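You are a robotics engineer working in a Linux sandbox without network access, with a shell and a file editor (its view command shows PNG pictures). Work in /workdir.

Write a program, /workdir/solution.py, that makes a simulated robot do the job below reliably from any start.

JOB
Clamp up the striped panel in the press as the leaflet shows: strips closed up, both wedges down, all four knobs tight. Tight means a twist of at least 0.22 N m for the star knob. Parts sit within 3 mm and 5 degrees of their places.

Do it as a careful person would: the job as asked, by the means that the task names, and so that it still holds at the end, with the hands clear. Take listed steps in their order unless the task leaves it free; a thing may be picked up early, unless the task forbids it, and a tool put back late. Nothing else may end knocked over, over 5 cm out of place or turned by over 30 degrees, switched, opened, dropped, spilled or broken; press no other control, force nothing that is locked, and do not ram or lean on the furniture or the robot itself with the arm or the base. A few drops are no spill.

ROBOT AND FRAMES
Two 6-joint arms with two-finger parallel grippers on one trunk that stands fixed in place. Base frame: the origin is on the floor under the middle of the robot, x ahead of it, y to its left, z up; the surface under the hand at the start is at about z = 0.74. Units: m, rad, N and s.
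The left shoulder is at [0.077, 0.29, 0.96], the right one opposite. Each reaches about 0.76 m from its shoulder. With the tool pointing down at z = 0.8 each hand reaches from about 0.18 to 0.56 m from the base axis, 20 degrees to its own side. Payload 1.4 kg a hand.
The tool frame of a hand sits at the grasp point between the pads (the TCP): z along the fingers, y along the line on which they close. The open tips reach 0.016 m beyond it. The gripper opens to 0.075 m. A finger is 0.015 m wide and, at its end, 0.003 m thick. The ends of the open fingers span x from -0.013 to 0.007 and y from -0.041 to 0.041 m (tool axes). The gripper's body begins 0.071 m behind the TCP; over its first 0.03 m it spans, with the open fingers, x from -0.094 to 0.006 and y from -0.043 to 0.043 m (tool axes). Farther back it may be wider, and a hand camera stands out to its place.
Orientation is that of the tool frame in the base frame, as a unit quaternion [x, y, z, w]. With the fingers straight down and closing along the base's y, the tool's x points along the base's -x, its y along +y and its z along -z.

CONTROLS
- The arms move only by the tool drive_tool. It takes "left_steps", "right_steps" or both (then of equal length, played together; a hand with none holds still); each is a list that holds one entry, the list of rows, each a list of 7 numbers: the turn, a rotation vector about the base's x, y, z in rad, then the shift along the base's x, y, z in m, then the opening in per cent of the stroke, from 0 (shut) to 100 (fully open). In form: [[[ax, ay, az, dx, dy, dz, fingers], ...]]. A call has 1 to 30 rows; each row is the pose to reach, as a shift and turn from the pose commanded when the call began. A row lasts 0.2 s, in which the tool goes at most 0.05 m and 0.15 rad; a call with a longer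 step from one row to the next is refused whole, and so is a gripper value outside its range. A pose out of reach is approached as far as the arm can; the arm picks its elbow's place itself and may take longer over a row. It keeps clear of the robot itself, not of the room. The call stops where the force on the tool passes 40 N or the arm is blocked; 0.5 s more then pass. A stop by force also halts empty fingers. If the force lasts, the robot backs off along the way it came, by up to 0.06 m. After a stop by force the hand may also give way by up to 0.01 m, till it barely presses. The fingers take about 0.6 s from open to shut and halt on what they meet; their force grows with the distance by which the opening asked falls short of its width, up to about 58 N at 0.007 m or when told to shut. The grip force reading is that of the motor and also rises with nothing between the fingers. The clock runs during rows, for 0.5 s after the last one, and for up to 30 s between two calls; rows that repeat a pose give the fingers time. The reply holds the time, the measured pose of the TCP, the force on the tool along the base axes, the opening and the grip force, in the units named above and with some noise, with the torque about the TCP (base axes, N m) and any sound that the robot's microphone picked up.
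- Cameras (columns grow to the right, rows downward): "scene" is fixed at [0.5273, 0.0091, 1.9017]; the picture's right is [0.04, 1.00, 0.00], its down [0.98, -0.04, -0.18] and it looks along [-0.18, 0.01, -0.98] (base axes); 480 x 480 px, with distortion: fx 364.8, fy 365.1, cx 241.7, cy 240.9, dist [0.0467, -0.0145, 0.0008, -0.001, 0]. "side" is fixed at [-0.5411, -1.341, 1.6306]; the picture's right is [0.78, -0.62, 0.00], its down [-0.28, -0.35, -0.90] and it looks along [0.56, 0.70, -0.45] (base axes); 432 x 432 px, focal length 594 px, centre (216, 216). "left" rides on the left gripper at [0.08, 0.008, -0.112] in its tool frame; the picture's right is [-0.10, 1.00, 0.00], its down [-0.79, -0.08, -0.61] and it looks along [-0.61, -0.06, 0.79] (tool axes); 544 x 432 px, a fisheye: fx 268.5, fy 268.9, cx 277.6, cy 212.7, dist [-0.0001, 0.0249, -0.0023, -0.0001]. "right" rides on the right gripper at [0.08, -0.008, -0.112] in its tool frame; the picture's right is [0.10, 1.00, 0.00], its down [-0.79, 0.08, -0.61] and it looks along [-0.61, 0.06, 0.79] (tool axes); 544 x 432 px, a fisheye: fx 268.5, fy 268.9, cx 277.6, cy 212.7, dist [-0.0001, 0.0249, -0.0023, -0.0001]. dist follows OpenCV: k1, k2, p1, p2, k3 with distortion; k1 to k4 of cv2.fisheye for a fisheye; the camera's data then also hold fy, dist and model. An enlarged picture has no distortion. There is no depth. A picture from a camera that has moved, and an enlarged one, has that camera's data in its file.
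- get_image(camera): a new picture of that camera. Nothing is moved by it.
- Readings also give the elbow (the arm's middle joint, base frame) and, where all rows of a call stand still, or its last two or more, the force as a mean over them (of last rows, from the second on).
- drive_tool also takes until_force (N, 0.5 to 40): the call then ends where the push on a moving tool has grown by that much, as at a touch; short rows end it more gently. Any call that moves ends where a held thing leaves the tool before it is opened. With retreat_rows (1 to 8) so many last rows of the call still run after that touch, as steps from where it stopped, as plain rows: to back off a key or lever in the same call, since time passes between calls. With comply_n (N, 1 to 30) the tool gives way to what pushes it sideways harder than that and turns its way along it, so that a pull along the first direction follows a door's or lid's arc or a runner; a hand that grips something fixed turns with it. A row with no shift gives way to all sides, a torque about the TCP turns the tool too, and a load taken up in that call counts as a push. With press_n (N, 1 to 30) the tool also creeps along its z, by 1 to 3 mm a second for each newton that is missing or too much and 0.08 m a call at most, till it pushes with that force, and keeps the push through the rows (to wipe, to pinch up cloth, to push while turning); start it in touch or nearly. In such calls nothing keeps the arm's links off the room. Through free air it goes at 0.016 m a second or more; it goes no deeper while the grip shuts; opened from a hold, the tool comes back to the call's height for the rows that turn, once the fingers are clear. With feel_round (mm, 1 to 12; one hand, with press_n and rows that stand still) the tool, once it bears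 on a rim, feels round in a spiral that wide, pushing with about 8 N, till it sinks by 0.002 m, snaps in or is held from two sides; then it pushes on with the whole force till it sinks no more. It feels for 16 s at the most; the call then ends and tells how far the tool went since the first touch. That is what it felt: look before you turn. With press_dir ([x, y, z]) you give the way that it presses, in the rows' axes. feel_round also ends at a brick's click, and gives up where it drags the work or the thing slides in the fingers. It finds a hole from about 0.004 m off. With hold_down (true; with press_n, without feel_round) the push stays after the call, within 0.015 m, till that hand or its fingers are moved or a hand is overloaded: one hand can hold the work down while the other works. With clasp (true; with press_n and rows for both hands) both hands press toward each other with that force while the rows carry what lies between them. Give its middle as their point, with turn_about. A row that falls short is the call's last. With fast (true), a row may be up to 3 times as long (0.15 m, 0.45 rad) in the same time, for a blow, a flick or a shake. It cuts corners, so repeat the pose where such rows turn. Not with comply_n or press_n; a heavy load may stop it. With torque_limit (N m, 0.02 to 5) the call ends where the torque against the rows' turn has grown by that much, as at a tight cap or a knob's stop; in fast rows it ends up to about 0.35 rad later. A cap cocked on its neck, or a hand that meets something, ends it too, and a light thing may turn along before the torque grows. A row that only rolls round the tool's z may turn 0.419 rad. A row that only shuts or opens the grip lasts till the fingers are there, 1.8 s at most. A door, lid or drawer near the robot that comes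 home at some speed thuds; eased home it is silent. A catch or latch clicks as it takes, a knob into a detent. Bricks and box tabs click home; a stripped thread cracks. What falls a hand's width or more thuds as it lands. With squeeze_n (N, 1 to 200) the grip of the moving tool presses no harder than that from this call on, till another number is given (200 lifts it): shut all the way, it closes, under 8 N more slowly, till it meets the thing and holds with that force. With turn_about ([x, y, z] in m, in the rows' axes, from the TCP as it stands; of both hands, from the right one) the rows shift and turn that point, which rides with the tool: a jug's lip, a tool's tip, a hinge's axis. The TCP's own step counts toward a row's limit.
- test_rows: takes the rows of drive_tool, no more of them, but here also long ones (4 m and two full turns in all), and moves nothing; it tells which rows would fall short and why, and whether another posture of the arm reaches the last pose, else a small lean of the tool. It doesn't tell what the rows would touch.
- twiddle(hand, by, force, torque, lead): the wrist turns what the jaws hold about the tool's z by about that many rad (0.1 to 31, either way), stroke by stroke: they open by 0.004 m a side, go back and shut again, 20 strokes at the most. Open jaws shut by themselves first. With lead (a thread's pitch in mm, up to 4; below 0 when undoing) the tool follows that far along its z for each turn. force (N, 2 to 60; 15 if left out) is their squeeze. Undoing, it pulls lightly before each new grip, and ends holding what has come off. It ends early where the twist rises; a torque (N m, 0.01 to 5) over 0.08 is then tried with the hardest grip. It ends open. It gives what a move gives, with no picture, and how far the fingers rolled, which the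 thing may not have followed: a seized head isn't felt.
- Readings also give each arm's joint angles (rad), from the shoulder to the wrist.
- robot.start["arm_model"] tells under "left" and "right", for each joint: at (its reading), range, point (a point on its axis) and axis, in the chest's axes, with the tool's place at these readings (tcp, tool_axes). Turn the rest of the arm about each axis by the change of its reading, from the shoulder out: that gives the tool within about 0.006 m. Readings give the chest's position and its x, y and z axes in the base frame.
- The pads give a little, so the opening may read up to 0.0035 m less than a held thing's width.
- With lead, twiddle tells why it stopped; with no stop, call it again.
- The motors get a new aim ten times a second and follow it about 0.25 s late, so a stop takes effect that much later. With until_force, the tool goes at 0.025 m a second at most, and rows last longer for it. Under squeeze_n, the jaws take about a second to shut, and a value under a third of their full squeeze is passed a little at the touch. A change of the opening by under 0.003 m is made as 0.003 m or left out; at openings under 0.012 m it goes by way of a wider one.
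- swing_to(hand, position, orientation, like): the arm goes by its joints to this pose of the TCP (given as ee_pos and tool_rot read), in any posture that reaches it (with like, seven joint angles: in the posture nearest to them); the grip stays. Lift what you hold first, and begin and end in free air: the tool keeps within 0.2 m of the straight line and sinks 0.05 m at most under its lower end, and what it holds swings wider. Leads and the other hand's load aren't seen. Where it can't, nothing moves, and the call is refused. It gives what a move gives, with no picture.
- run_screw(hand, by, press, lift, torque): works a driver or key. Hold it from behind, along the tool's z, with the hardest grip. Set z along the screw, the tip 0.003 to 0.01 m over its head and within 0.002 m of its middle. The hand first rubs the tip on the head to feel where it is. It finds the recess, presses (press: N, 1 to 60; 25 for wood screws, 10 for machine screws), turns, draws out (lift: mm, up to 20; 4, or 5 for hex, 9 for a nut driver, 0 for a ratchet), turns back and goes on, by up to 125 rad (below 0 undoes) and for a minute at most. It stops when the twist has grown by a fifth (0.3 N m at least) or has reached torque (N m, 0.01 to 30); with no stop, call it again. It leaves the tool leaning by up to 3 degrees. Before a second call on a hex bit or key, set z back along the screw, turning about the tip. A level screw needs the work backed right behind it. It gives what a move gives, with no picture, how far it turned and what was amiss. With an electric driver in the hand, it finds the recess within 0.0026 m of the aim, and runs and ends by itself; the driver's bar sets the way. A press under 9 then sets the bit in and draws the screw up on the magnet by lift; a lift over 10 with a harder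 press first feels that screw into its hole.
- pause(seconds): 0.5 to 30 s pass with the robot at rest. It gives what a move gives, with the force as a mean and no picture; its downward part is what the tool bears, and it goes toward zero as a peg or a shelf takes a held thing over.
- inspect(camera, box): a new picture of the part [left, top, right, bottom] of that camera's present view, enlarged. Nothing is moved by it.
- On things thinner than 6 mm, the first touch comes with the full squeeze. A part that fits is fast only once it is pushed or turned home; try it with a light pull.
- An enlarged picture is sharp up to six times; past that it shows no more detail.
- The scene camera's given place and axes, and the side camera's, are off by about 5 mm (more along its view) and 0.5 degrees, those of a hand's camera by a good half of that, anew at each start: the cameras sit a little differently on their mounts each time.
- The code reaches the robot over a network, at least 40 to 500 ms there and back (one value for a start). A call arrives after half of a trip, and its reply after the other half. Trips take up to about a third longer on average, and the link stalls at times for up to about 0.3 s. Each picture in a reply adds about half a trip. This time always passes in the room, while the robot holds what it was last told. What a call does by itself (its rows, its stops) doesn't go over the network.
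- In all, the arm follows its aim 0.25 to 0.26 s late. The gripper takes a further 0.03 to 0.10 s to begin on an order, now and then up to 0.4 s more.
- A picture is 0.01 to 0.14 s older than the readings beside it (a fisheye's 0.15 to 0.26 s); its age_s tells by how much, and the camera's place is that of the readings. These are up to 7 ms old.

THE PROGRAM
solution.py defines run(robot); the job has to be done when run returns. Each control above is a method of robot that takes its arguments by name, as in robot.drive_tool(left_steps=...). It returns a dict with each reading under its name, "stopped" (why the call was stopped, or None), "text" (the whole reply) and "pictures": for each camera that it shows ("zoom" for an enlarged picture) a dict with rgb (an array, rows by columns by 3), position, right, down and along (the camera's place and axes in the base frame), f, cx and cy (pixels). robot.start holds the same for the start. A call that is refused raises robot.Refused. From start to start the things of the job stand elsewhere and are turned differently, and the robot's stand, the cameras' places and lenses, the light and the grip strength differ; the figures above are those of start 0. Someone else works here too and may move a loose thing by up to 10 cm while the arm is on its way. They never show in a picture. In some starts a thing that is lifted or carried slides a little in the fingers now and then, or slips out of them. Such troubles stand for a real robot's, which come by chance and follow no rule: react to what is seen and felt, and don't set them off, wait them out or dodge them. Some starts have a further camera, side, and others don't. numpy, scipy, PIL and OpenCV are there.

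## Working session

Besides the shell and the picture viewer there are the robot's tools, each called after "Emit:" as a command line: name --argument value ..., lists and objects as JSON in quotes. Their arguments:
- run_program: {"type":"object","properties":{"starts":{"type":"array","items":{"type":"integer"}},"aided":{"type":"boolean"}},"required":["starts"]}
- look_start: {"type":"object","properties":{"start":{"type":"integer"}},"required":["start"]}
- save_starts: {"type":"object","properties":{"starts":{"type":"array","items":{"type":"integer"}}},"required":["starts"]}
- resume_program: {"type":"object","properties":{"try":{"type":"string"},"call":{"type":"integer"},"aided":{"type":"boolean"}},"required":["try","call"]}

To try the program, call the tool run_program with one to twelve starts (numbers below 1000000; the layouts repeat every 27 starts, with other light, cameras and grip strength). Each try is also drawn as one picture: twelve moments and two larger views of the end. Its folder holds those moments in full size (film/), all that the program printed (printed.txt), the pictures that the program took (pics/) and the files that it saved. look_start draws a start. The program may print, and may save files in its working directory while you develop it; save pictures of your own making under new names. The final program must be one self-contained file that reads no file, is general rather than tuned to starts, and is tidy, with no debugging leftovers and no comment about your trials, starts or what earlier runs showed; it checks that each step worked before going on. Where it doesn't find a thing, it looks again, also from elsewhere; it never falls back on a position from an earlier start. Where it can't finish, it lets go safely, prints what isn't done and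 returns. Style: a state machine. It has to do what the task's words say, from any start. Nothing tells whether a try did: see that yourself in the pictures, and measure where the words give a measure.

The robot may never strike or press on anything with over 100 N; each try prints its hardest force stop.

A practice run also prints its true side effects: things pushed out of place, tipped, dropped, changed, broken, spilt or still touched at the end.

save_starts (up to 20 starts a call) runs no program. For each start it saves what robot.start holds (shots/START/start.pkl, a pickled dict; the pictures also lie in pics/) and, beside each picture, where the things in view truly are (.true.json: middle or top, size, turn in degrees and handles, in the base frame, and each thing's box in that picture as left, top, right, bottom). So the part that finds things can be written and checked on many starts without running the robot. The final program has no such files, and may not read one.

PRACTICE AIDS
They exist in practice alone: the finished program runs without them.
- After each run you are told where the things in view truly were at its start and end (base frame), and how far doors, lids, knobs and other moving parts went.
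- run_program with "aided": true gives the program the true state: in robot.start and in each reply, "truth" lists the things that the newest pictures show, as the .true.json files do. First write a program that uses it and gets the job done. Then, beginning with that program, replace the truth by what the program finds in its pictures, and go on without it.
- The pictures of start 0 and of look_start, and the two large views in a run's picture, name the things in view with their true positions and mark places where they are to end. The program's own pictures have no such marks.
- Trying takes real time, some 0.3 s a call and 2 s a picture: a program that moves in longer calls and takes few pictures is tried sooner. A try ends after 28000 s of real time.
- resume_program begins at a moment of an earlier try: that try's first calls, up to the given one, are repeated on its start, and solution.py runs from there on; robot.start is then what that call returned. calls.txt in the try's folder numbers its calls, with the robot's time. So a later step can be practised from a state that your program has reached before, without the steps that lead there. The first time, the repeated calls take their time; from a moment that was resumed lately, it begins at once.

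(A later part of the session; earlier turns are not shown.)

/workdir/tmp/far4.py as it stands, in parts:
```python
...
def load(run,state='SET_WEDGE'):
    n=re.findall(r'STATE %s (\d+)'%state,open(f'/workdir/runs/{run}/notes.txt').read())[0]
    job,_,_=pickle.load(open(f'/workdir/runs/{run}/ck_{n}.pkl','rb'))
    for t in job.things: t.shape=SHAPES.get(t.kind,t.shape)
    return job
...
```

```bash
cd /workdir; cat src/d_hand.py; sed -n 245,410p src/f_cell.py
```

```text
# ---------------------------------------------------------------- one arm

STROKE = 0.075
MOUNT = {"left": Pose((0.08, 0.008, -0.1117), rot([-0.4961, -0.5473, 1.6017])),
         "right": Pose((0.08, -0.008, -0.1113), rot([-0.5330, -0.4837, 1.4156]))}
PLAY = np.array([3.2, 1.0, 0.2, 0.6, 1.4, 1.0]) * 1e-3
FRICTION = np.array([4.5, 15.5, 9.0, 9.5, 9.7, 7.7]) * 1e-3
USUAL_LEAD = np.array([-FRICTION, FRICTION]) + [0, -0.0007, -0.0023, 0.0009, 0, 0]
STIFFNESS = np.array([80.0, 80.0, 80.0, 10.0, 10.0, 10.0])
STRETCHED = 0.75
FLEX = np.array([0, 0.83, 0.12, 6.9, 7.8, 0]) * 1e-3
# What the readings leave out: joint offsets, the base's and the tip's twist, a passing twist, the wrist's flex.
ERROR_MEAN = np.r_[0, 3, 3, 22, 0, 0, 6, 0, -2, 0, -15, 0, np.zeros(13)] * 1e-3
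PASSING = np.r_[[0.5] * 3, [1.7] * 3] * 1e-3
ERROR_SPREAD = np.r_[np.r_[5, 7, 4, 35, 16, 30, 15, 13, 6, 7, 9, 12, 2.5, 2.5, 2.5, 6, 6, 6] * 1e-3, PASSING, 2.5e-3]

FINGER_OUTLINES = np.array([[[3.8, 0.1, 15.2], [-4.4, 0, 15.0], [-6.7, 0, 14.4], [-19.0, 0, 0.2], [-31.0, 0.7, -13.4]],
                            [[3.8, 0.1, 15.2], [6.5, 1.5, 12.4], [6.4, 2.9, 5.2], [6.7, 6.4, -15.4], [8.8, 11.2, -29.7]]]) * 1e-3
FINGER_SECTIONS = np.array([[-6, 5, 2, 16], [-13, 7, 3, 8], [-33, 7, 6.5, -15], [-80, 10, 26, -68]]) * 1e-3
TRUNK = Shape([box(-0.1, 0.165, -0.436, 0.436, 0.795, 0.857)],
              solids=[post(SHOULDER_X, s * SHOULDER_Y, 0.06, 0.857, 1.0) for s in (-1, 1)], step=0.01)
# The room that the robot itself keeps free round a hand, whatever its opening.
BULK = Shape([box(-0.095, 0.010, -0.062, 0.062, -0.085, -0.042)], step=0.01, solids=[
    np.r_[box(-0.013, 0.007, -0.047, 0.047, 0.015, 0.016), box(-0.06, 0.01, -0.062, 0.062, -0.043, -0.042)],
    box(-0.085, -0.005, -0.045, 0.045, -0.21, -0.085), box(0.06, 0.103, -0.022, 0.022, -0.133, -0.1)])
_HANDS = {}


class Trouble(Exception):
    """A step did not go as planned."""


def hand_shape(width):
    """The gripper and its camera in the tool's frame, with the fingers' outlines as edges."""
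    key = round(width, 4)
    if key not in _HANDS:
        solids = [box(-0.094, 0.010, -0.045, 0.045, -0.105, -0.066), box(-0.085, -0.005, -0.04, 0.04, -0.21, -0.105),
                  box(-0.0105, 0.0105, -0.027, 0.027, -0.023, -0.001) @ rot(0.657 * Y) + [0.08, 0, -0.1115]]
        curves = []
        for s in (-1, 1):
            sections = [[[x, s * (key / 2 + y), z] for x in (x0, x1) for y in (0, thick)] for x0, x1, thick, z in FINGER_SECTIONS]
            solids += [np.array(sections[0] + sections[1] + sections[2]), np.array(sections[2] + sections[3])]
            for outline in (FINGER_OUTLINES + [0, key / 2, 0]) * [1, s, 1]:
                curves += [line_samples(a, b, 0.001) for a, b in zip(outline, outline[1:])]
        _HANDS[key] = shape = Shape(curves=curves, solids=solids)
        shape.skin = np.r_[shape.corners, shape.P[::5]]
    return _HANDS[key]


def gravity_torque(side, q):
    tool, points, axes = chain(side, q)
    centres = np.r_[(points[1:4] + points[2:5]) / 2, tool([[-0.044, 0, -0.09]])]
    carried = np.array([11.8, 9.8, 4.4, 9.8]) * (np.arange(6)[:, None] <= [1, 2, 3, 5])
    lever = carried @ centres - carried.sum(1)[:, None] * points
    return axes[:, 1] * lever[:, 0] - axes[:, 0] * lever[:, 1]


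class Hand:
    """Moves one arm by its joints, and learns from its camera where the readings are wrong."""

    def __init__(self, robot, name):
        self.robot, self.name, self.side = robot, name, SIDE[name]
        self.mount, self.lens = MOUNT[name], View(robot.start["pictures"][name])
        self.rest = Pose((0.08, 0.47 * self.side, 1.0), tool_axes(1.45 * self.side))
        self.errors, self.cov = ERROR_MEAN.copy(), np.diag(ERROR_SPREAD ** 2)
        self.lead = USUAL_LEAD
        self.q = np.delete(robot.start[name + "_joint angles"], 2)
        self._read(robot.start)
        self.aim, self.looked_at = self.motors.copy(), self.q
        self.opening, self.parked = STROKE, False
        self.held = self.grasp = self.slip = None

    def _read(self, reply):
        q = np.delete(reply[self.name + "_joint angles"], 2)
        told = Pose(reply[self.name + "_ee_pos"], Rotation.from_quat(reply[self.name + "_tool_rot"]).as_matrix())
        weight = np.r_[[5e3] * 3, [1e3] * 3]
        self.motors = q + np.linalg.lstsq(np.r_[jacobian(self.side, q) * weight[:, None], np.eye(6) * 2e3],
                                          np.r_[forward(self.side, q).twist_to(told) * weight, np.zeros(6)], rcond=None)[0]
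        self.q = np.clip(self.q, self.motors - PLAY, self.motors + PLAY)
        self.width = reply[self.name + "_grip_width"]
        self.force, self.moment = np.array(reply[self.name + "_ft_force"]), np.array(reply[self.name + "_moment"])

    def _heed(self, reply):
        """Take the readings of a call; after a stop the robot aims at where the arm has got to."""
        self._read(reply)
        if reply["stopped"] or "is now the measured one" in reply["text"]:
            self.aim = self.motors.copy()
            raise Trouble(f"the {self.name} arm stopped: {reply['stopped']}")

    # ---- where the tool truly is

    def _model(self, errors):
        base = Pose().nudged(errors[6:12], shoulder(self.side))
        return base, Pose.of(errors[12:18] + errors[18:24]), FLEX + np.eye(6)[3] * errors[24]

    def tool_at(self, q, errors=None):
        errors = self.errors if errors is None else errors
        base, tip, flex = self._model(errors)
        return base @ forward(self.side, q + errors[:6] + flex * gravity_torque(self.side, q)) @ tip

    @property
    def tool(self):
        return self.tool_at(self.q)

    def solve(self, pose, room=0.0):
        """The joint readings that bring the tool to this pose, or None."""
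        base, tip, flex = self._model(self.errors)
        q = inverse(self.side, base.inv @ pose @ tip.inv)
        if q is not None:
            q = q - self.errors[:6]
            q = q - flex * gravity_torque(self.side, q)
        return q if joint_room(q) >= room else None

    def trunk_gap(self, q, held=None, grasp=None):
        """How near the hand, and what it holds, come to the robot's own trunk."""
        told = forward(self.side, q)
        bodies = [(BULK, told)] + ([(held.shape, told @ grasp)] if held else [])
        return min(gap_between(TRUNK, shape, pose, 0.02) for shape, pose in bodies)

    def picture(self, zoom=None):
        if zoom is None:
            return View(self.robot.get_image(camera=self.name)["pictures"][self.name])
        return View(self.robot.inspect(camera=self.name, box=zoom)["pictures"]["zoom"])

    def box_round(self, point, size):
        """The part of the camera's view, so many pixels wide, that shows the point."""
        middle = np.clip(self.lens.pixels((self.tool @ self.mount).inv(point)), size / 2, self.lens.size - size / 2)
        return [int(a) for a in (*(middle - size / 2), *(middle + size / 2))]

    def camera_spread(self):
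        """The camera's expected pose and the twists by which the errors may move it."""
        keep = np.exp(-np.linalg.norm(self.q - self.looked_at) / 0.4 - 0.1)
        fade = np.r_[np.ones(18), [keep] * 6, 1]
        self.errors, self.looked_at = self.errors * fade, self.q
        self.cov = self.cov * np.outer(fade, fade) + np.diag(np.r_[np.zeros(18), (1 - keep ** 2) * PASSING ** 2, 0])
        camera = self.tool @ self.mount
        return camera, np.array([camera.twist_to(self.tool_at(self.q, self.errors + 0.01 * e) @ self.mount) / 0.01
                                 for e in np.linalg.cholesky(self.cov).T]).T

    def learn(self, match):
        root, own = np.linalg.cholesky(self.cov), match.own
        n = len(root)
        self.errors = self.errors + root @ match.z[own][:n]
        self.cov = root @ (match.cov[own, own][:n, :n] + 1e-4 * np.eye(n)) @ root.T

    def find_fingers(self):
        """Measure the camera's place on its mount from the fingers' outlines."""
        fingers = Item(hand_shape(self.width), Pose(), outline=True)
        match = Match([self.picture([180, 130, 376, 286])], MOUNT[self.name], loose(0.0025, 0.004), [fingers]).search(4, 2400)
        if fingers.agree > 0.6:
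            self.mount = match.camera
        note("fingers", fingers.agree)  #D

    # ---- moving

    def settle(self):
        """Wait until the arm stands still."""
        for _ in range(5):
            before = forward(self.side, self.motors)
            self._heed(self.robot.pause(seconds=0.5))
            if np.linalg.norm(forward(self.side, self.motors).p - before.p) < 0.0006:
                return
            note("  still moving", (forward(self.side, self.motors).p - before.p) * 1e3, self.q[2])  #D

    def park(self):
        if not self.parked:
            self.anchor(self.rest)
            self.parked = True

    def anchor(self, told):
        """Swing to a pose of the readings, which also makes the commanded pose known again."""
        turn, aim = Rotation.from_matrix(told.R).as_quat(), inverse(self.side, told)
        try:
            self._heed(self.robot.swing_to(hand=self.name, position=told.p.tolist(), orientation=turn.tolist(),
                                           like=np.insert(aim, 2, 0).tolist()))
        except self.robot.Refused as refusal:
            self.aim = self.motors.copy()
            raise Trouble(f"the {self.name} arm cannot swing: {refusal}")
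        self.aim = aim

    def _drive(self, aims, **options):
        """Command these joint angles, one a row, with more rows wherever a step is too long."""
        poses = [forward(self.side, self.aim)]
        for a, b in zip([self.aim] + aims, aims):
            step = poses[-1].twist_to(forward(self.side, b))
            n = int(max(np.linalg.norm(step[:3]) / 0.043, np.linalg.norm(step[3:]) / 0.13)) + 1
            poses += [forward(self.side, a + (b - a) * (k + 1) / n) for k in range(n)]
        fingers = float(np.clip(100 * self.opening / STROKE, 0, 100))
        self.parked = False
        for first in range(0, len(poses) - 1, 30):
            rows = [np.roll(poses[first].twist_to(pose), 3).tolist() + [fingers] for pose in poses[first + 1:first + 31]]
            reply = self.robot.drive_tool(**{self.name + "_steps": [rows]}, **options)
            self._heed(reply)
            if "out of reach" in reply["text"]:
                self.anchor(poses[first:first + 31][-1])
        self.aim = aims[-1]
        if self.aim[2] < STRETCHED:
            self.settle()

    def _give(self, q, force):
        """How far the joints' aims must lie ahead for the tool to exert this force and moment."""
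        force = np.array(force, float)
        if self.held:
            tool, weight = forward(self.side, q), self.held.weight * Z
            force += np.r_[weight, np.cross(tool.R @ self.grasp(self.held.shape.middle), weight)]
        return jacobian(self.side, q).T @ force / STIFFNESS

    def can_push(self, pose, force):
        q = self.solve(pose)
        if q is None:
            return False
        aim = q + self._give(q, force)
        return joint_room(aim) > -0.02 and self.trunk_gap(aim) > 0.005

    def follow(self, path, force=np.zeros(6), ramp=None, learn=0.25, **options):
        """Run through joint angles, leading each joint by its play and friction, and end exerting the force."""
        last, motors, aims = self.q, self.motors, []
        lead = np.clip(self.aim - motors - self._give(last, np.zeros(6)), *self.lead)
        for k, q in enumerate(path):
            moves = np.abs(q - last) > 4e-4
            ahead = np.where(moves, q + PLAY * np.sign(q - last), motors)
            lead = np.clip(lead + 5 * (ahead - motors), *self.lead)
            last, motors = np.where(moves, q, last), ahead
            aims.append(motors + lead + self._give(q, force * min((k + 1) / (ramp or len(path)), 1)))
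        self._drive(aims, **options)
        note("move", self.name, len(path), "dq", (self.q - path[-1]) * 1e3, "dp", (self.tool.p - self.tool_at(path[-1]).p) * 1e3, "F", self.force, self.moment, "w", self.width)  #D
        change = -learn * np.clip(self.motors - motors, -0.01, 0.01) * (self.lead == lead)
        self.lead = np.clip(self.lead + change, USUAL_LEAD - 0.006, USUAL_LEAD + 0.006)

    def line(self, start, poses, step, turn=0.08):
        """Joint angles along straight lines through the poses, or None if any is out of reach."""
        path = []
        for a, b in zip([start] + list(poses), poses):
            twist = a.twist_to(b)
            n = int(max(np.linalg.norm(twist[:3]) / step, np.linalg.norm(twist[3:]) / turn)) + 1
            path += [self.solve(a.nudged(twist * (k + 1) / n), -0.04) for k in range(n)]
        return None if any(q is None for q in path) else path

    def move(self, *poses, step=0.008, **options):
        path = self.line(self.tool, poses, step)
        if path is None:
            raise Trouble(f"the {self.name} arm cannot reach")
        self.follow(path, **options)

    def arrive(self, pose, last):
        """Go on to the pose, allowing for the miss at the last one; near full stretch the arm follows loosely."""
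        for _ in range(2):
            miss = self.tool.p - last.p
            last = pose.shifted(-miss * np.clip(np.linalg.norm(miss) / 0.002 - 0.6, 0, 0.8))
            self.move(last if self.solve(last, -0.04) is not None else pose, step=0.004)
            if np.linalg.norm(self.tool.p - pose.p) < 0.0025:
                return

    def set_opening(self, width):
        self.opening = min(width, STROKE)
        self._drive([self.aim])
        raise Trouble(f"a {kind} is not to be found")

    def confirm(self, thing):
        """Count the thing among the known ones, in place of any stranger there, if a second look shows it too."""
        before = self.things
        self.things = [other for other in before if other.kind != "stranger" or not other.holds(thing.pose(thing.shape.skin)).any()] + [thing]
        try:
            self.sight(thing, 0.003)
        except Trouble:
            self.things = before
        return thing in self.things

    # ---- keeping clear

    @staticmethod
    def bodies(tool, width, held, grasp):
        return [(hand_shape(round(width, 3)), tool)] + ([(held.shape, tool @ grasp)] if held else [])

    def clearance(self, tool, width, held=None, grasp=None, ignore=(), beyond=0.02):
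        """The least gap from the hand, and from what it holds, to the bench and the things on it."""
        bodies = self.bodies(tool, width, held, grasp)
        things = [thing for thing in self.lying_about() if thing is not held and thing not in ignore]
        gaps = [thing.gap(shape, pose, beyond) for shape, pose in bodies for thing in things]
        return min([beyond] + gaps + [pose(shape.corners)[:, 2].min() - BENCH for shape, pose in bodies])

    def raised(self, hand, pose, height):
        """The pose lifted by the height, and drawn toward the shoulder if the arm needs that."""
        inward = unit((shoulder(hand.side) - pose.p) * [1, 1, 0])
        for back in (0, 0.1, 0.3, 0.6, 1.0):
            above = pose.shifted(height * (Z + back * inward))
            if hand.solve(above, -0.02) is not None:
                return above
        return None

    def route(self, hand, goal):
        """Joint angles up, across and down to the goal: well clear of everything, but for its two ends."""
        start, width = hand.tool, hand.width if hand.held else hand.opening

        def gaps(q):
            return self.clearance(hand.tool_at(q), width, hand.held, hand.grasp), hand.trunk_gap(q, hand.held, hand.grasp)

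        def safe(q):
            tool = hand.tool_at(q)
            away = min(np.linalg.norm((tool.p - end.p)[:2]) + 0.1 * np.linalg.norm(end.twist_to(tool)[3:]) for end in (start, goal))
            lowest = min(pose(shape.corners)[:, 2].min() for shape, pose in self.bodies(tool, width, hand.held, hand.grasp))
            gap, trunk = gaps(q)
            return gap >= min(0.018, needed + 0.15 * away) and trunk >= needed and lowest - BENCH >= min(0.052, away)

        needed = min(0.012, 0.7 * min(gaps(hand.solve(goal, -0.04))))
        for brush, height in product((0, 0.005), (0, 0.03, 0.06, 0.09, 0.12, 0.16, 0.2, 0.25)):
            least, level = min(0.001, min(gaps(hand.q)) - 0.001) - brush, min(start.p[2], goal.p[2]) + height
            over_start = self.raised(hand, start, max(level - start.p[2], 0))
            over_goal = self.raised(hand, goal, max(level - goal.p[2], 0.012))
            if over_start is None or over_goal is None:
                continue
            up, down = hand.line(start, [over_start], 0.025), hand.line(over_goal, [goal], 0.012)
            if up is None or down is None:
                continue
            a, b = up[-1], hand.solve(over_goal, -0.04)
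            n = int(max(np.abs(b - a).max() / 0.11, np.linalg.norm(over_goal.p - over_start.p) / 0.03)) + 1
            across = [a + (b - a) * k / (2 * n) for k in range(2 * n + 1)]
            if all(map(safe, across)) and all(min(gaps(q)) > least for q in up[1:] + down):
                return up + across[2::2] + down
        note("NO WAY", gaps(hand.q), gaps(hand.solve(goal, -0.04)), hand.q, hand.solve(goal, -0.04), over_start is None, over_goal is None)  #D
        raise Trouble(f"no clear way for the {hand.name} arm")

    def travel(self, hand, goal):
        for other in self.hands:
            if other is not hand:
                self.retire(other)
        if hand.solve(goal, -0.04) is None:
            raise Trouble(f"the {hand.name} arm cannot reach")
        hand.follow(self.route(hand, goal))
        if np.linalg.norm(hand.tool.p - goal.p) > 0.015:
            note("ANCHOR")  #D
            hand.anchor(forward(hand.side, hand.aim))

    def rise(self, hand, height, **options):
        above = self.raised(hand, hand.tool, height)
        if above is not None and height > 0:
            hand.move(above, **{"step": 0.012, **options})

    def retire(self, hand):
        """Lift the hand clear of everything and park it."""
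        if not hand.parked:
            try:
                hand.follow(self.route(hand, hand.tool_at(inverse(hand.side, hand.rest))))
            except Trouble:
                self.rise(hand, BENCH + 0.17 - hand.tool.p[2], step=0.03)
            hand.park()

    # ---- grasping

    def reaches(self, hand, tool):
        """Whether the hand can come straight down to this pose."""
        low = hand.solve(tool, 0.02)
        high = None if low is None else hand.solve(tool.shifted(0.035 * Z), 0.0)
        return high is not None and min(hand.trunk_gap(low), hand.trunk_gap(high)) > 0.004

    def find_hold(self, hand, thing, pose, grip, taking):
        """The handiest way for the hand to take the thing at that pose with this grip, or to leave it there."""
        fits = LEAVING if not taking else TAKING + BRUSHING if grip.rough else TAKING
        for tilt in TILTS[:7 if grip.rough else 5] if taking and thing.kind not in TOPPLED else (0,):
            tilted = [tool.nudged(np.r_[0.014 * abs(tilt) * Z, tilt * np.cross(tool.R[:, 1], Z)], tool(PAD)) for tool in grip.tools]
            rooms = [joint_room(hand.solve(pose @ tool)) for tool in tilted]
            for k in np.argsort(rooms)[::-1]:
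                tool = pose @ tilted[k]
                if rooms[k] > 0.02 and self.reaches(hand, tool):
                    for spare, margin, cost in fits:
                        if all(self.clearance(tool.shifted(h * Z), grip.width + spare, ignore=[thing], beyond=0.004) > margin for h in (0, 0.02)):
                            bend = hand.solve(tool)[2]
                            stretch = max(1.2 - bend, 0) * (2 if taking else 10) + 15 * max(STRETCHED - bend, 0)
                            cost += 40 * abs(tilt) + 12 * max(0.3 - rooms[k], 0) + stretch
                            return Hold(hand, grip, pose, grip.tools[k], tilted[k], grip.width + spare, cost)
        return None

    def best_holds(self, thing, most=12):
        holds = []
        for grip, hand in product(GRIPS[thing.kind][thing.rest], self.hands):
            if len(holds) == most and grip.cost + 1 > holds[-1].total:
                break
            if hold := self.find_hold(hand, thing, thing.pose, grip, True):
                holds = sorted(holds + [hold], key=lambda hold: hold.total)[:most]
        return holds

    def plan(self, things, goals):
        """The next carry (thing, hold, hold at its end) toward one of the goals: straight there, or to a spot for a new grip."""
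        grips = GRIPS[things[0].kind][things[0].rest]
        ends = [end for hand in self.hands for grip in grips if not grip.rough
                and (end := next(filter(None, (self.find_hold(hand, things[0], goal, grip, False) for goal in goals)), None))]

        def best(thing, pose, ends):
            """The cheapest (cost, hold, end) that takes the thing at the pose with the hand and grip of one of the ends."""
            found = (np.inf, None, None)
            for end in sorted(ends, key=lambda end: end.total):
                if end.total < found[0] and (hold := self.find_hold(end.hand, thing, pose, end.grip, True)):
                    found = min(found, (end.total + hold.cost, hold, end), key=lambda e: e[0])
            return found

        direct = [(best(thing, thing.pose, ends if thing.turn_known or thing.toppled else []), thing) for thing in things]
        (_, hold, end), thing = min(direct, key=lambda e: e[0][0])
        handy = DETOUR + min((other.total for other in ends), default=0)
        if hold and end.total < handy:
            return thing, hold, end
        options = [(hold.cost + 2 * (end.total - DETOUR), 0, thing, hold, end)] if hold else []
        for thing in things:
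            holds, found = self.best_holds(thing), 0
            for spot in self.free_spots(thing, thing.rest) if holds else ():
                first = next(((hold, end) for hold in holds if (end := self.find_hold(hold.hand, thing, spot, hold.grip, False))), None)
                onward = best(thing, spot, ends)[0] if first else np.inf
                if onward < np.inf:
                    hold, end = first
                    cost = hold.total + end.cost + 2 * onward + 10 * np.linalg.norm(spot.p - thing.pose.p)
                    options.append((cost, len(options), thing, hold, end))
                    if (found := found + (onward < handy)) == 6:
                        break
        return min(options)[2:] if options else None

    def free_spots(self, thing, rest):
        """Poses in that rest on the bench: the roomy ones, nearest first, and then tight ones where the thing is now."""
        others = [other for other in self.lying_about() if other is not thing]
        places = sorted((np.array([x, y, BENCH]) for x in np.arange(0.27, 0.63, 0.05) for y in np.arange(-0.45, 0.46, 0.05)),
                        key=lambda place: np.linalg.norm(place - thing.pose.p) + 0.7 * np.linalg.norm(place - self.press.pose.p))
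        yaws = np.arange(0, 2 * np.pi / likeness(thing.kind, rest) - 0.01, np.pi / 4)
        here = Pose.flat(*thing.middle[:2], BENCH, (thing.pose @ thing.rest.inv).yaw)
        shifts = sorted(product(np.arange(-3, 4) * 0.05, np.arange(-4, 5) * 0.012, [0]), key=np.linalg.norm)
```

```bash
cd /workdir; for d in runs/065_start* runs/068_start*; do echo $d; grep -E '^strip [456] short' $d/notes.txt | awk '{printf "%s:", $2; sub(/.*short /,""); printf "%s | ", $0} END{print ""}' | sed -E 's/([0-9]\.[0-9])[0-9]+/\1/g; s/\] \[[^]]*\]/]/g; s/slack //g; s/  +/ /g' | cut -c1-420; done
```

```text
runs/065_start424
4:6.7 [6.8 6.8] | 4:6.8 [6.8 6.9] | 5:8.4 [6.1 5.8] | 5:3.6 [4.8 4.4] | 5:4.6 [5.0 4.5] | 6:3.8 [4.7 4.8] | 6:2.7 [4.2 4.2] | 6:2.5 [3.4 3.4] | 6:2.4 [3.1 3.2] | 6:3.2 [3.3 3.4] | 
runs/065_start426
4:8.7 [9.5 9.0] | 4:7.9 [8.5 8.7] | 4:8.6 [8.5 8.8 ] | 5:8.5 [7.5 7.5] | 5:8.2 [6.6 6.8] | 5:6.1 [5.9 5.6] | 5:2.4 [4.4 3.5] | 5:3.9 [4.5 3.9] | 6:3.3 [3.7 3.0] | 6:2.9 [3.3 2.7] | 6:1.5 [2.7 2.3] | 6:2.5 [2.9 2.5] | 
runs/065_start427
4:8.2 [8.5 8.5] | 4:8.5 [8.4 8.3] | 5:9.3 [7.8 7.5] | 5:8.1 [6.1 6.5] | 5:6.3 [4.9 4.8] | 5:4.8 [4.6 4.6] | 6:3.1 [3.9 3.5] | 6:2.8 [3.4 3.7] | 6:2.5 [3.2 3.2] | 6:3.2 [3.1 3.5] | 
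runs/065_start431
4:6.7 [7.9 7.1] | 4:7.5 [8.0 7.2] | 5:8.7 [7.9 7.1] | 5:4.8 [7.0 6.4] | 5:4.1 [6.3 5.5] | 5:5.2 [4.5 4.2] | 5:4.3 [4.6 4.2] | 6:2.7 [4.2 3.1 ] | 6:3.4 [3.9 3.4] | 6:2.4 [3.4 3.2] | 6:1.9 [3.0 3.0] | 6:3.0 [3.0 3.0] | 
runs/065_start436
4:8.7 [9.2 8.9] | 4:7.5 [8.1 8.2] | 4:8.1 [8.1 8.2] | 5:7.5 [6.5 5.5] | 5:4.3 [5.8 4.2] | 5:6.6 [5.2 4.2] | 5:4.7 [5.2 4.3] | 6:3.7 [4.9 3.9] | 6:3.0 [4.4 3.7] | 6:2.6 [3.8 3.5] | 6:1.4 [2.3 2.5] | 6:2.4 [2.4 2.6] | 
runs/065_start437
4:7.6 [8.4 7.8] | 4:8.1 [8.6 7.9] | 5:9.0 [8.0 7.7] | 5:5.1 [6.8 6.0] | 5:3.7 [5.2 4.8] | 5:5.0 [5.7 4.9] | 6:3.0 [4.0 2.3] | 6:3.2 [3.5 2.2 ] | 6:2.6 [3. 2.] | 6:2.4 [3.3 1.7] | 
runs/065_start438
4:7.9 [9.1 8.5] | 4:6.7 [8.5 8.2] | 4:8.3 [8.5 8.2] | 5:8.9 [8.3 7.9] | 5:7.8 [6.7 6.8] | 5:1.8 [3.6 2.7] | 5:3.1 [3.8 2.8] | 6:1.3 [2.5 2.3] | 6:2.4 [2.3 2.4 ] | 
runs/065_start439
4:7.1 [7.4 7.0] | 4:7.2 [7.3 7.0] | 5:8.5 [7.9 7.4] | 5:7.7 [7.4 6.2] | 5:5.6 [6.1 4.6] | 5:2.4 [3.4 2.2] | 5:2.8 [3.6 2.2] | 6:2.4 [3.2 2.2] | 6:2.7 [3.3 2.2] | 
runs/065_start440
4:7.3 [8.2 7.3] | 4:7.7 [8.1 7.3] | 5:8.7 [7.9 7.2] | 5:5.4 [6.6 5.2] | 5:3.0 [4.5 4.4] | 5:4.4 [5.0 4.8] | 6:1.6 [2.5 2.9] | 6:2.7 [2.8 2.7] | 
runs/065_start441
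4:8.3 [9.6 9.7] | 4:7.5 [8.7 9.1] | 4:6.5 [8.2 7.7] | 4:7.9 [8.2 7.8] | 5:9.5 [7.7 7.4] | 5:5.3 [6.6 6.8] | 5:3.2 [4.8 4.1] | 5:4.5 [5.0 4.7] | 6:2.4 [3.3 2.7] | 6:1.8 [2.6 2.4] | 6:2.5 [2.6 2.4] | 
runs/065_start442
4:8.5 [9.1 8.1] | 4:8.5 [9.0 8.2] | 4:8.2 [7.9 7.1] | 4:7.5 [7.7 7.1] | 5:7.6 [6.5 5.5] | 5:7.9 [6.1 5.2] | 5:6.1 [5.1 4.5] | 5:4.8 [5.0 4.1] | 6:2.8 [3.6 3.4] | 6:2.6 [3.2 2.9] | 6:3.1 [3.2 3.0] | 
runs/065_start443
4:7.4 [7.3 8. ] | 4:7.6 [7.4 7.9] | 5:7.3 [6.1 6.3 ] | 5:3.9 [5.4 5.4] | 5:5.4 [5.6 5.4] | 6:2.9 [4.4 3.8] | 6:2.7 [4.2 3.6] | 6:1.8 [2.8 3.0] | 6:2.9 [2.7 3.2] | 
runs/068_start448
4:7.1 [8.9 6.8] | 4:7.9 [9.0 6.9] | 5:6.4 [8.4 6.6] | 5:5.1 [6.5 5.6] | 5:4.0 [5.6 5.0] | 5:5.3 [5.6 5.0] | 6:0.2 [0.7 0.5] | 6:0.6 [0.5 0.7 ] | 
runs/068_start450
4:7.7 [8.9 8.5] | 4:8.7 [8.9 8.6] | 5:9.7 [8.8 7.9] | 5:6.3 [7.8 7.0] | 5:5.8 [4.2 4.5] | 5:4.3 [4.4 4.3] | 6:2.5 [3.6 3.3 ] | 6:1.8 [3.4 3.0] | 6:1.6 [2.9 2.4] | 6:2.6 [2.8 2.6 ] | 
```

```bash
cd /workdir; ls; ls start0/pics; ls *.md notes* 2>/dev/null; ls shots | head -3; python - <<'E'
import json,glob
f=sorted(glob.glob('shots/*/pics/*scene*.true.json'))[0]
d=json.load(open(f))
print(f); print(json.dumps(d)[:2500])
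E
```

```text
__pycache__
build.sh
core.py
dev.py
exp_hand.py
final.py
final.sh
freeze.sh
frozen
lib.py
mkfinal.py
nk.sh
nt.sh
ov.py
pics
plot.py
runs
shots
solution.py
src
start0
tmp
tools_m.py
tr.sh
vis.py
000_left.json
000_left.png
000_right.json
000_right.png
000_scene.json
000_scene.png
000_side.json
000_side.png
0
1
10
shots/0/pics/000_scene.true.json
{"time_s": 0.0, "things": [{"name": "wide ash strip", "centre": [0.506, 0.343, 0.749], "size": [0.24, 0.036, 0.018], "yaw": 11.0, "tilt": 0, "foot_top_z": [0.74, 0.758], "box": [336, 256, 371, 336]}, {"name": "narrow walnut strip", "centre": [0.342, 0.349, 0.749], "size": [0.24, 0.028, 0.018], "yaw": -162.0, "tilt": 0, "foot_top_z": [0.74, 0.758], "box": [332, 207, 368, 280]}, {"name": "narrow ash strip", "centre": [0.47, -0.206, 0.749], "size": [0.24, 0.026, 0.018], "yaw": -1.0, "tilt": 0, "foot_top_z": [0.74, 0.758], "box": [170, 254, 180, 333]}, {"name": "wide walnut strip", "centre": [0.393, -0.263, 0.749], "size": [0.24, 0.036, 0.018], "yaw": 3.0, "tilt": 0, "foot_top_z": [0.74, 0.758], "box": [148, 231, 165, 308]}, {"name": "narrow ash strip", "centre": [0.452, 0.236, 0.749], "size": [0.24, 0.026, 0.018], "yaw": -10.0, "tilt": 0, "foot_top_z": [0.74, 0.758], "box": [308, 243, 324, 319]}, {"name": "narrow walnut strip", "centre": [0.419, 0.16, 0.749], "size": [0.24, 0.028, 0.018], "yaw": 3.0, "tilt": 0, "foot_top_z": [0.74, 0.758], "box": [285, 254, 301, 309]}, {"name": "wide ash strip", "centre": [0.425, 0.44, 0.749], "size": [0.24, 0.036, 0.018], "yaw": 179.0, "tilt": 0, "foot_top_z": [0.74, 0.758], "box": [371, 230, 392, 307]}, {"name": "press wedge", "centre": [0.621, -0.441, 0.763], "size": [0.03, 0.027, 0.046], "yaw": -93.0, "tilt": 0, "foot_top_z": [0.74, 0.786], "box": [87, 344, 103, 354]}, {"name": "oak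 clamping bar", "centre": [0.467, -0.337, 0.75], "size": [0.026, 0.272, 0.02], "yaw": -96.0, "tilt": 0, "foot_top_z": [0.74, 0.76], "box": [122, 250, 142, 339]}, {"name": "press wedge", "centre": [0.311, -0.138, 0.763], "size": [0.03, 0.027, 0.046], "yaw": 19.0, "tilt": 0, "foot_top_z": [0.74, 0.786], "box": [188, 233, 201, 246]}, {"name": "oak clamping bar", "centre": [0.435, -0.394, 0.75], "size": [0.026, 0.272, 0.02], "yaw": -90.0, "tilt": 0, "foot_top_z": [0.74, 0.76], "box": [107, 240, 120, 330]}, {"name": "star knob", "centre": [0.442, -0.487, 0.751], "size": [0.035, 0.035, 0.022], "yaw": -8.0, "tilt": 0, "foot_top_z": [0.74, 0.762], "box": [76, 282, 89, 294]}, {"name": "star knob", "centre": [0.629, -0.222, 0.751], "size": [0.035, 0.035, 0.022], "yaw": -93.0, "tilt": 0, "foot_top_z": [0.74, 0.762], "box": [163, 340, 175, 353]}, {"name": "star knob", "centre": [0.327, -0.513, 0.751], "size": [0.035, 0.035, 0.022], "yaw": -93.0, "tilt": 0, "foot_top_z": [0.74, 0.762], "box": [68, 245, 81, 258]}, {"name": "star knob", "centre": [0.286, -0.4
```

View /workdir/start0/pics/000_scene.png

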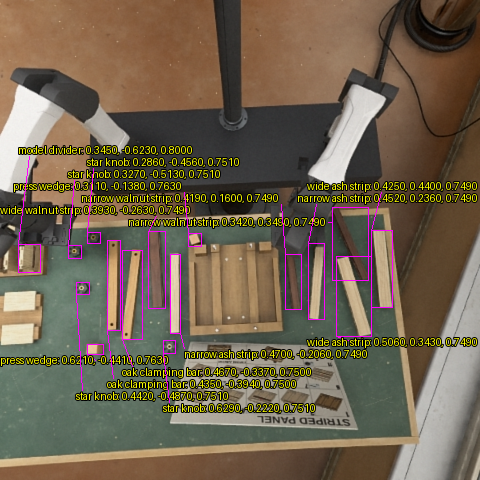

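```bash
cd /workdir; grep -n "wedge\|BENCH =\|RUNNER_TOP\|PANEL_TOP" src/a_base.py src/e_survey.py | head -40; ls -t tmp/*.py | head -100 | xargs -n1 basename | tr '\n' ' '; ls tmp/*leaf* pics 2>/dev/null | head -60
```

```text
src/a_base.py:17:BENCH = 0.74
src/a_base.py:199:RUNNER_TOP, PANEL_TOP, BAR_TOP, STUD_TOP = 0.032, 0.050, 0.070, 0.084
src/a_base.py:213:                  box(-0.1103, FENCE_X, s * STUD_Y - 0.013, s * STUD_Y + 0.013, 0.012, RUNNER_TOP),
src/a_base.py:235:def wedge_shape():
src/a_base.py:261:          "bar": bar_shape(), "wedge": wedge_shape(), "knob": knob_shape()}
src/e_survey.py:5:WEIGHT = {"wide ash": 1.0, "narrow ash": 0.65, "wide walnut": 0.8, "narrow walnut": 0.6, "bar": 1.0, "wedge": 0.2, "knob": 0.2}
src/e_survey.py:6:COUNT = {"wide ash": 2, "narrow ash": 2, "wide walnut": 1, "narrow walnut": 2, "bar": 2, "wedge": 2, "knob": 4}
src/e_survey.py:13:TOPPLED = {"wedge": [(np.pi / 2, 0), (1.416, np.pi), (np.pi / 2, np.pi / 2), (np.pi / 2, -np.pi / 2), (np.pi, 0)],
src/e_survey.py:40:        self.turn_known, self.misses, self.taken_from = kind not in ("wide ash", "wedge"), 0, None
src/e_survey.py:134:        self.tones["wedge"] = foreign - self.tones["walnut"]
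src/e_survey.py:164:        filled, around = np.maximum(own, foreign)[inner], (foreign if thing.kind == "wedge" else np.minimum(own, foreign))[outer & ~inner]
src/e_survey.py:296:        for kind in ("knob", "wedge"):
far4.py farstat.py far3.py far2.py main_graft.py far1.py mm.py mont.py final_v11.py slides.py wr.py wt.py wd.py w4.py lf3.py lf2.py final_v7.py sumrun.py main_blind.py p8.py p7.py p6.py p5.py main_drop.py p4.py p3.py main_exp.py lead.py p2.py s4.py w3.py exp_top.py f2.py r1.py p1.py main_dev.py w2.py w1.py lf.py g2.py g1.py sub.py off.py s8.py f7.py f6.py f5.py s7.py s6.py s5.py s3.py s2.py s1.py f4.py f3.py f1.py k9.py k8.py k7.py k6.py k5.py k4.py k3.py k2.py k1.py c1.py c2.py b6.py b5.py b4.py b3.py b2.py b1.py a9.py a8.py a7.py a6.py a5.py a4.py a3.py a2.py a1.py t1.py fit3.py fit2.py fit1.py tmp/leaf.pkl

pics:
```

```bash
cd /workdir; sed -n 192,262p src/a_base.py; echo ------; cat tmp/lf3.py; echo -----; cat tmp/wd.py | head -50; ls -t tmp/*.png | head -30
```

```text
    middle = pose(other.middle)
    if np.linalg.norm(middle - np.clip(middle, shape.low, shape.high)) > other.radius + beyond:
        return beyond
    return min(shape.gap(pose(other.skin), beyond), other.gap(pose.inv(shape.skin), beyond))


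# The press's frame: origin on the bench amid the studs, x toward the fence.
RUNNER_TOP, PANEL_TOP, BAR_TOP, STUD_TOP = 0.032, 0.050, 0.070, 0.084
FENCE_X, RAIL_END_X, RAIL_Y = 0.1085, -0.084, 0.1212
STUD_X, STUD_Y, SLOT_Y = 0.1213, 0.0551, 0.1002
STRIP_HALF, STRIP_HEIGHT, TONGUE = 0.120, 0.018, 0.004


def press_shape():
    boxes = [box(-0.1362, 0.1360, -0.1422, 0.1422, 0, 0.012), box(FENCE_X, 0.1345, -0.1362, 0.1362, 0.012, 0.047)]
    curves, studs = [], []
    for s in (-1, 1):
        block = box(-0.1343, -0.1030, s * 0.0821, s * 0.1182, 0.012, 0.0472)
        block[[5, 7], 0] = -0.1085
        boxes += [block,
                  box(RAIL_END_X, FENCE_X, s * RAIL_Y, s * 0.1362, 0.012, 0.041),
                  box(-0.1103, FENCE_X, s * STUD_Y - 0.013, s * STUD_Y + 0.013, 0.012, RUNNER_TOP),
                  box(-0.1343, -0.1103, s * STUD_Y - 0.013, s * STUD_Y + 0.013, 0.012, 0.047)]
        for e in (-1, 1):
            studs.append((e * STUD_X, s * STUD_Y, 0.004, 0.047, STUD_TOP - 0.001))
            curves += [loop_samples(ring(e * STUD_X, s * STUD_Y, STUD_TOP, 0.003, 8)),
                       loop_samples(ring(e * 0.0902, s * 0.0221, 0.01201, 0.0038, 8))]
    return Shape(boxes, curves, studs)


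def strip_shape(width, tongues=False):
    """Along x, standing on z = 0; the width is that of the top face."""
    boxes = [box(-STRIP_HALF, STRIP_HALF, -width / 2, width / 2, 0, STRIP_HEIGHT)]
    if tongues:
        boxes.append(box(-STRIP_HALF, STRIP_HALF, -width / 2 - TONGUE, width / 2 + TONGUE, 0.006, 0.012))
    return Shape(boxes)


def bar_shape():
    holes = [loop_samples(ring(e * STUD_X, 0, 0.02001, 0.005, 14)) for e in (-1, 1)]
    return Shape([box(-0.136, 0.136, -0.013, 0.013, 0, 0.020)], holes)


def wedge_shape():
    """The upright face looks along +x, the sloping one along -x."""
    body = box(-0.0135, 0.0135, -0.015, 0.015, 0, 0.045)
    body[[0, 2], 0] = -0.0065
    return Shape([body], step=0.002)


def knob_shape():
    """A lobe points along x."""
    a = np.arange(42) * np.pi / 21
    r = 0.0175 + 0.0013 * np.cos(6 * a)
    stars = [np.c_[r * np.cos(a), r * np.sin(a), np.full(len(a), z)] for z in (0.0105, 0.0203)]
    return Shape(curves=[loop_samples(ring(0, 0, 0.02201, r, n)) for r, n in ((0.00624, 24), (0.0043, 20))],
                 rims=[loop_samples(c) for c in stars + [ring(0, 0, 0.02201, 0.0161, 30), ring(0, 0, 0, 0.010, 32)]],
                 studs=[(0, 0, 0.010, 0, 0.0105)], solids=[post(0, 0, 0.0165, 0.0105, 0.0219)])


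def leaflet_shape():
    """The sheet's foot lies along y; it leans back toward +x on its stand."""
    sheet = np.array([[0, -0.209, 0.004], [0, 0.209, 0.004], [0.15, 0.209, 0.268], [0.15, -0.209, 0.268]])
    return Shape(curves=[line_samples(a, b, 0.006) for a, b in zip(sheet, np.roll(sheet, 1, 0))],
                 solids=[np.r_[sheet, box(0, 0.193, -0.209, 0.209, 0, 0.001)]])


SHAPES = {"press": press_shape(), "leaflet": leaflet_shape(), "wide ash": strip_shape(0.036), "narrow ash": strip_shape(0.026),
          "wide walnut": strip_shape(0.028, True), "narrow walnut": strip_shape(0.020, True),
          "bar": bar_shape(), "wedge": wedge_shape(), "knob": knob_shape()}

------
import sys; sys.path.insert(0,'/workdir')
from dev import *
import json
from scipy.optimize import least_squares
src=open('/workdir/tmp/lf.py').read()
exec(src[src.index('def dlt'):src.index('def fit')]); exec(src[src.index('D=[(('):src.index('for PRI')])
def B(*a): return Shape([box(*(np.array(a)*1e-3))],step=.002)
things=[('plate',B(-136,136,-142,142,0,12),Pose()),('fence',B(108,134,-136,136,12,47),Pose())]
cuts=[108,71.9,51.85,25.8,-2.25,-28.3,-48.35,-84.45]
things+=[('s%d'%k,B(b,a,-120,120,32,50),Pose()) for k,(a,b) in enumerate(zip(cuts,cuts[1:]))]
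for s in (-1,1):
    blk=box(-.134,-.103,s*.082,s*.118,.012,.047); blk[[5,7],0]=-.1085
    things+=[('rail',B(-84.45,108,s*121,s*136,12,41),Pose()),('block',Shape([blk],step=.002),Pose()),('run',B(-110,108,s*42,s*68,12,32),Pose()),('post',B(-134,-110,s*42,s*68,12,47),Pose()),
      ('bar',B(-136,136,s*42,s*68,50,70),Pose()),('w',SHAPES['wedge'],Pose((-.0981,s*.1,.023)))]
things+=[('k',SHAPES['knob'],Pose(s+.07*Z)) for s in STUDS]
def fit(img,m,out,free=False):
    g=cv2.GaussianBlur(np.log(np.float32(img).mean(2)+5),(0,0),1.3)
    M=np.r_[m,1].reshape(3,4); eye=np.array([-9.77,-4.85,10.79])
    E=[]
    for i,(n,sh,po) in enumerate(things):
        if n=='k': continue
        Q,T=sh.P,sh.T; Q=po(Q); T=T@po.R.T; keep=np.ones(len(Q),bool)
        for _,s2,p2 in things: keep&=~s2.hides(p2.inv(Q),p2.inv(eye))
        E+=[(q,t,i) for q,t in zip(Q[keep],T[keep])]
    Q,T,I=(np.array(x) for x in zip(*E)); W=[i for i,t in enumerate(things) if t[0]=='w']
    v=np.r_[m,np.zeros(6)]
    def pts(v):
        q=Q.copy()
        for k,i in enumerate(W): q[I==i]+=v[11+3*k:14+3*k]*1e-3
        return q
    for reach in (8,5,4,3,3):
        uv=pr(v[:11],pts(v)); t=unit(pr(v[:11],pts(v)+1e-4*T)-uv); n=np.c_[-t[:,1],t[:,0]]
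        s=np.arange(-reach-6,reach+6.01,.25); G=np.float32(uv[:,None]+s[:,None]*n[:,None])
        p=cv2.remap(g,G[...,0],G[...,1],cv2.INTER_CUBIC); r=(p[:,:-48]+p[:,48:])/2-p[:,24:-24]; rr=np.minimum(p[:,:-48],p[:,48:])-p[:,24:-24]
        ok=(rr.max(1)>.06)&np.all((uv>14)&(uv<len(g)-14),1); tgt=uv+n*s[24:-24][r.argmax(1)][:,None]
        f=lambda v:np.r_[((pr(v[:11],pts(v))-tgt)*n).sum(1)[ok],v[[11,14]]*30,v[[12,15]]*(.01 if free else 30),v[[13,16]]*.01]
        res=least_squares(f,v,loss='cauchy',f_scale=.7,x_scale=np.r_[np.abs(m)+1,np.ones(6)]); v=res.x
    print('wedge dy, middle z',np.round(v[[12,13]]+[0,45.5],2),np.round(v[[15,16]]+[0,45.5],2),'rms',round(np.median(np.abs(res.fun)),2),[int((ok&(I==i)).sum()) for i in W])
    if free:
      zs={}
      for i,(nm,_,_) in enumerate(things):
        sel=ok&(I==i)
        if sel.sum()>20:
            J=((pr(v[:11],pts(v)+1e-3*Z)-pr(v[:11],pts(v)))*n).sum(1)[sel]; e=((tgt-pr(v[:11],pts(v)))*n).sum(1)[sel]; top=(pts(v)[sel,2]>pts(v)[I==i,2].max()-1e-4)&(np.abs(J)>.8)
            if top.sum()>8: zs[nm+str(i)]=round(float(np.median((e/J)[top])),2)
      print('   top residuals in z',zs)
    im=np.uint8(np.clip(255*(img/255.)**.6*1.15,0,255)).copy()
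    for u in pr(v[:11],pts(v)): cv2.circle(im,(int(u[0]+.5),int(u[1]+.5)),1,(0,0,255),-1)
    cv2.imwrite(out,im); return v[:11]
def load(f): return cv2.resize(cv2.imread(f'/workdir/runs/{f}_zoom.png')[::-1,::-1],None,fx=2.2,fy=2.2,interpolation=cv2.INTER_CUBIC)
ref=load('037_start2/pics/024'); m0=dlt(np.array([d[0] for d in D]),np.array([d[1] for d in D],float)); m0=fit(ref,m0,'/workdir/tmp/b.jpg'); fit(ref,m0,'/workdir/tmp/b.jpg',True)
sift=cv2.SIFT_create(contrastThreshold=.01); G=lambda i:cv2.createCLAHE(3,(4,4)).apply(cv2.cvtColor(cv2.resize(i,None,fx=.5,fy=.5,interpolation=cv2.INTER_AREA),cv2.COLOR_BGR2GRAY))
k0,d0=sift.detectAndCompute(G(ref),None)
for f in ['037_start2/pics/023','062_start2/pics/033','062_start2/pics/034','062_start2/pics/036','062_start8/pics/033','062_start8/pics/035','062_start8/pics/037']:
    im=load(f)
    k1,d1=sift.detectAndCompute(G(im),None); ms=[a for a,b in cv2.BFMatcher().knnMatch(d0,d1,2) if a.distance<.8*b.distance]
    H,inl=cv2.findHomography(np.float32([k0[a.queryIdx].pt for a in ms])*2+.5,np.float32([k1[a.trainIdx].pt for a in ms])*2+.5,cv2.RANSAC,3)
    M=H@np.r_[m0,1].reshape(3,4); print(f,inl.sum()); m=fit(im,(M/M[2,3]).ravel()[:11],'/workdir/tmp/a.jpg'); fit(im,m,'/workdir/tmp/a.jpg',True)
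-----
import sys; sys.path.insert(0,'/workdir/tmp')
from off import *
from PIL import Image
def pic(p):
    d=json.load(open(p[:-4]+'.json')); d['rgb']=np.array(Image.open(p).convert('RGB')); return d
def looks(run):
    """yield records of looks in SET_WEDGE states"""
    L=open(run+'/notes.txt').read().splitlines()
    hp=sorted((int(os.path.basename(p).split('_')[0]),p) for p in glob.glob(run+'/pics/*.png') if not os.path.basename(p).startswith('000'))
    hands=[k for k,(n,p) in enumerate(hp) if p.endswith(('left.png','right.png'))]
    small=lambda im: cv2.resize(im,(68,54),interpolation=cv2.INTER_AREA).astype(float)
    cache={}
    def th(k):
        if k not in cache: cache[k]=small(cv2.imread(hp[k][1]))
        return cache[k]
    state=None; out=[]; count=-1
    for i,l in enumerate(L):
        if l.startswith('STATE'):
            state,call=l.split()[1],int(l.split()[2]); fetch=None; stage=''
        if l.startswith('look '): count+=1
        if state!='SET_WEDGE': continue
        if l.startswith('FETCH'): fetch=l; stage='pick'
        if l.startswith('gripped'): stage='held'
        if l.startswith('look '):
            m=int(L[i+1].split()[-1]); ref=small(cv2.imread(f'{run}/m{m:03d}.jpg')[:648,:816])
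            cand=hands[count:count+12]
            if not cand: continue
            k=min(cand,key=lambda k:np.abs(th(k)-ref).mean())
            if np.abs(th(k)-ref).mean()>4: print('?',run,m); continue
            z=hp[k+1][1] if k+1<len(hp) and hp[k+1][1].endswith('zoom.png') and cv2.imread(f'{run}/m{m:03d}.jpg').shape[1]>816 else None
            held=i+2<len(L) and 'grasp change' in L[i+2]
            out.append(dict(run=run,ck=f'{os.path.basename(run)}/ck_{call}.pkl',hand=l.split()[1],pic=hp[k][1],zoom=z,held=held,fetch=fetch,stage=stage,m=m,line=l))
    return out
if __name__=='__main__':
    R=[]
    for run in sorted(sum([glob.glob(f'/workdir/runs/{r}_start*') for r in ('055','056','057','058','059','061','063')],[])):
        if os.path.exists(run+'/notes.txt'):
            try: R+=looks(run)
            except Exception as e: print(run,e)
    print(len(R),sum(r['held'] for r in R),sum(not r['pic'].endswith(r['hand']+'.png') for r in R))
    pickle.dump(R,open('/workdir/tmp/wlooks.pkl','wb'))
tmp/mm.png
tmp/mont.png
tmp/o2.png
tmp/o1.png
tmp/v.png
tmp/a.png
tmp/l23.png
tmp/l2.png
tmp/b.png
tmp/f.png
tmp/z.png
tmp/z2.png
tmp/s0.png
tmp/all2.png
tmp/all1.png
tmp/all0.png
```

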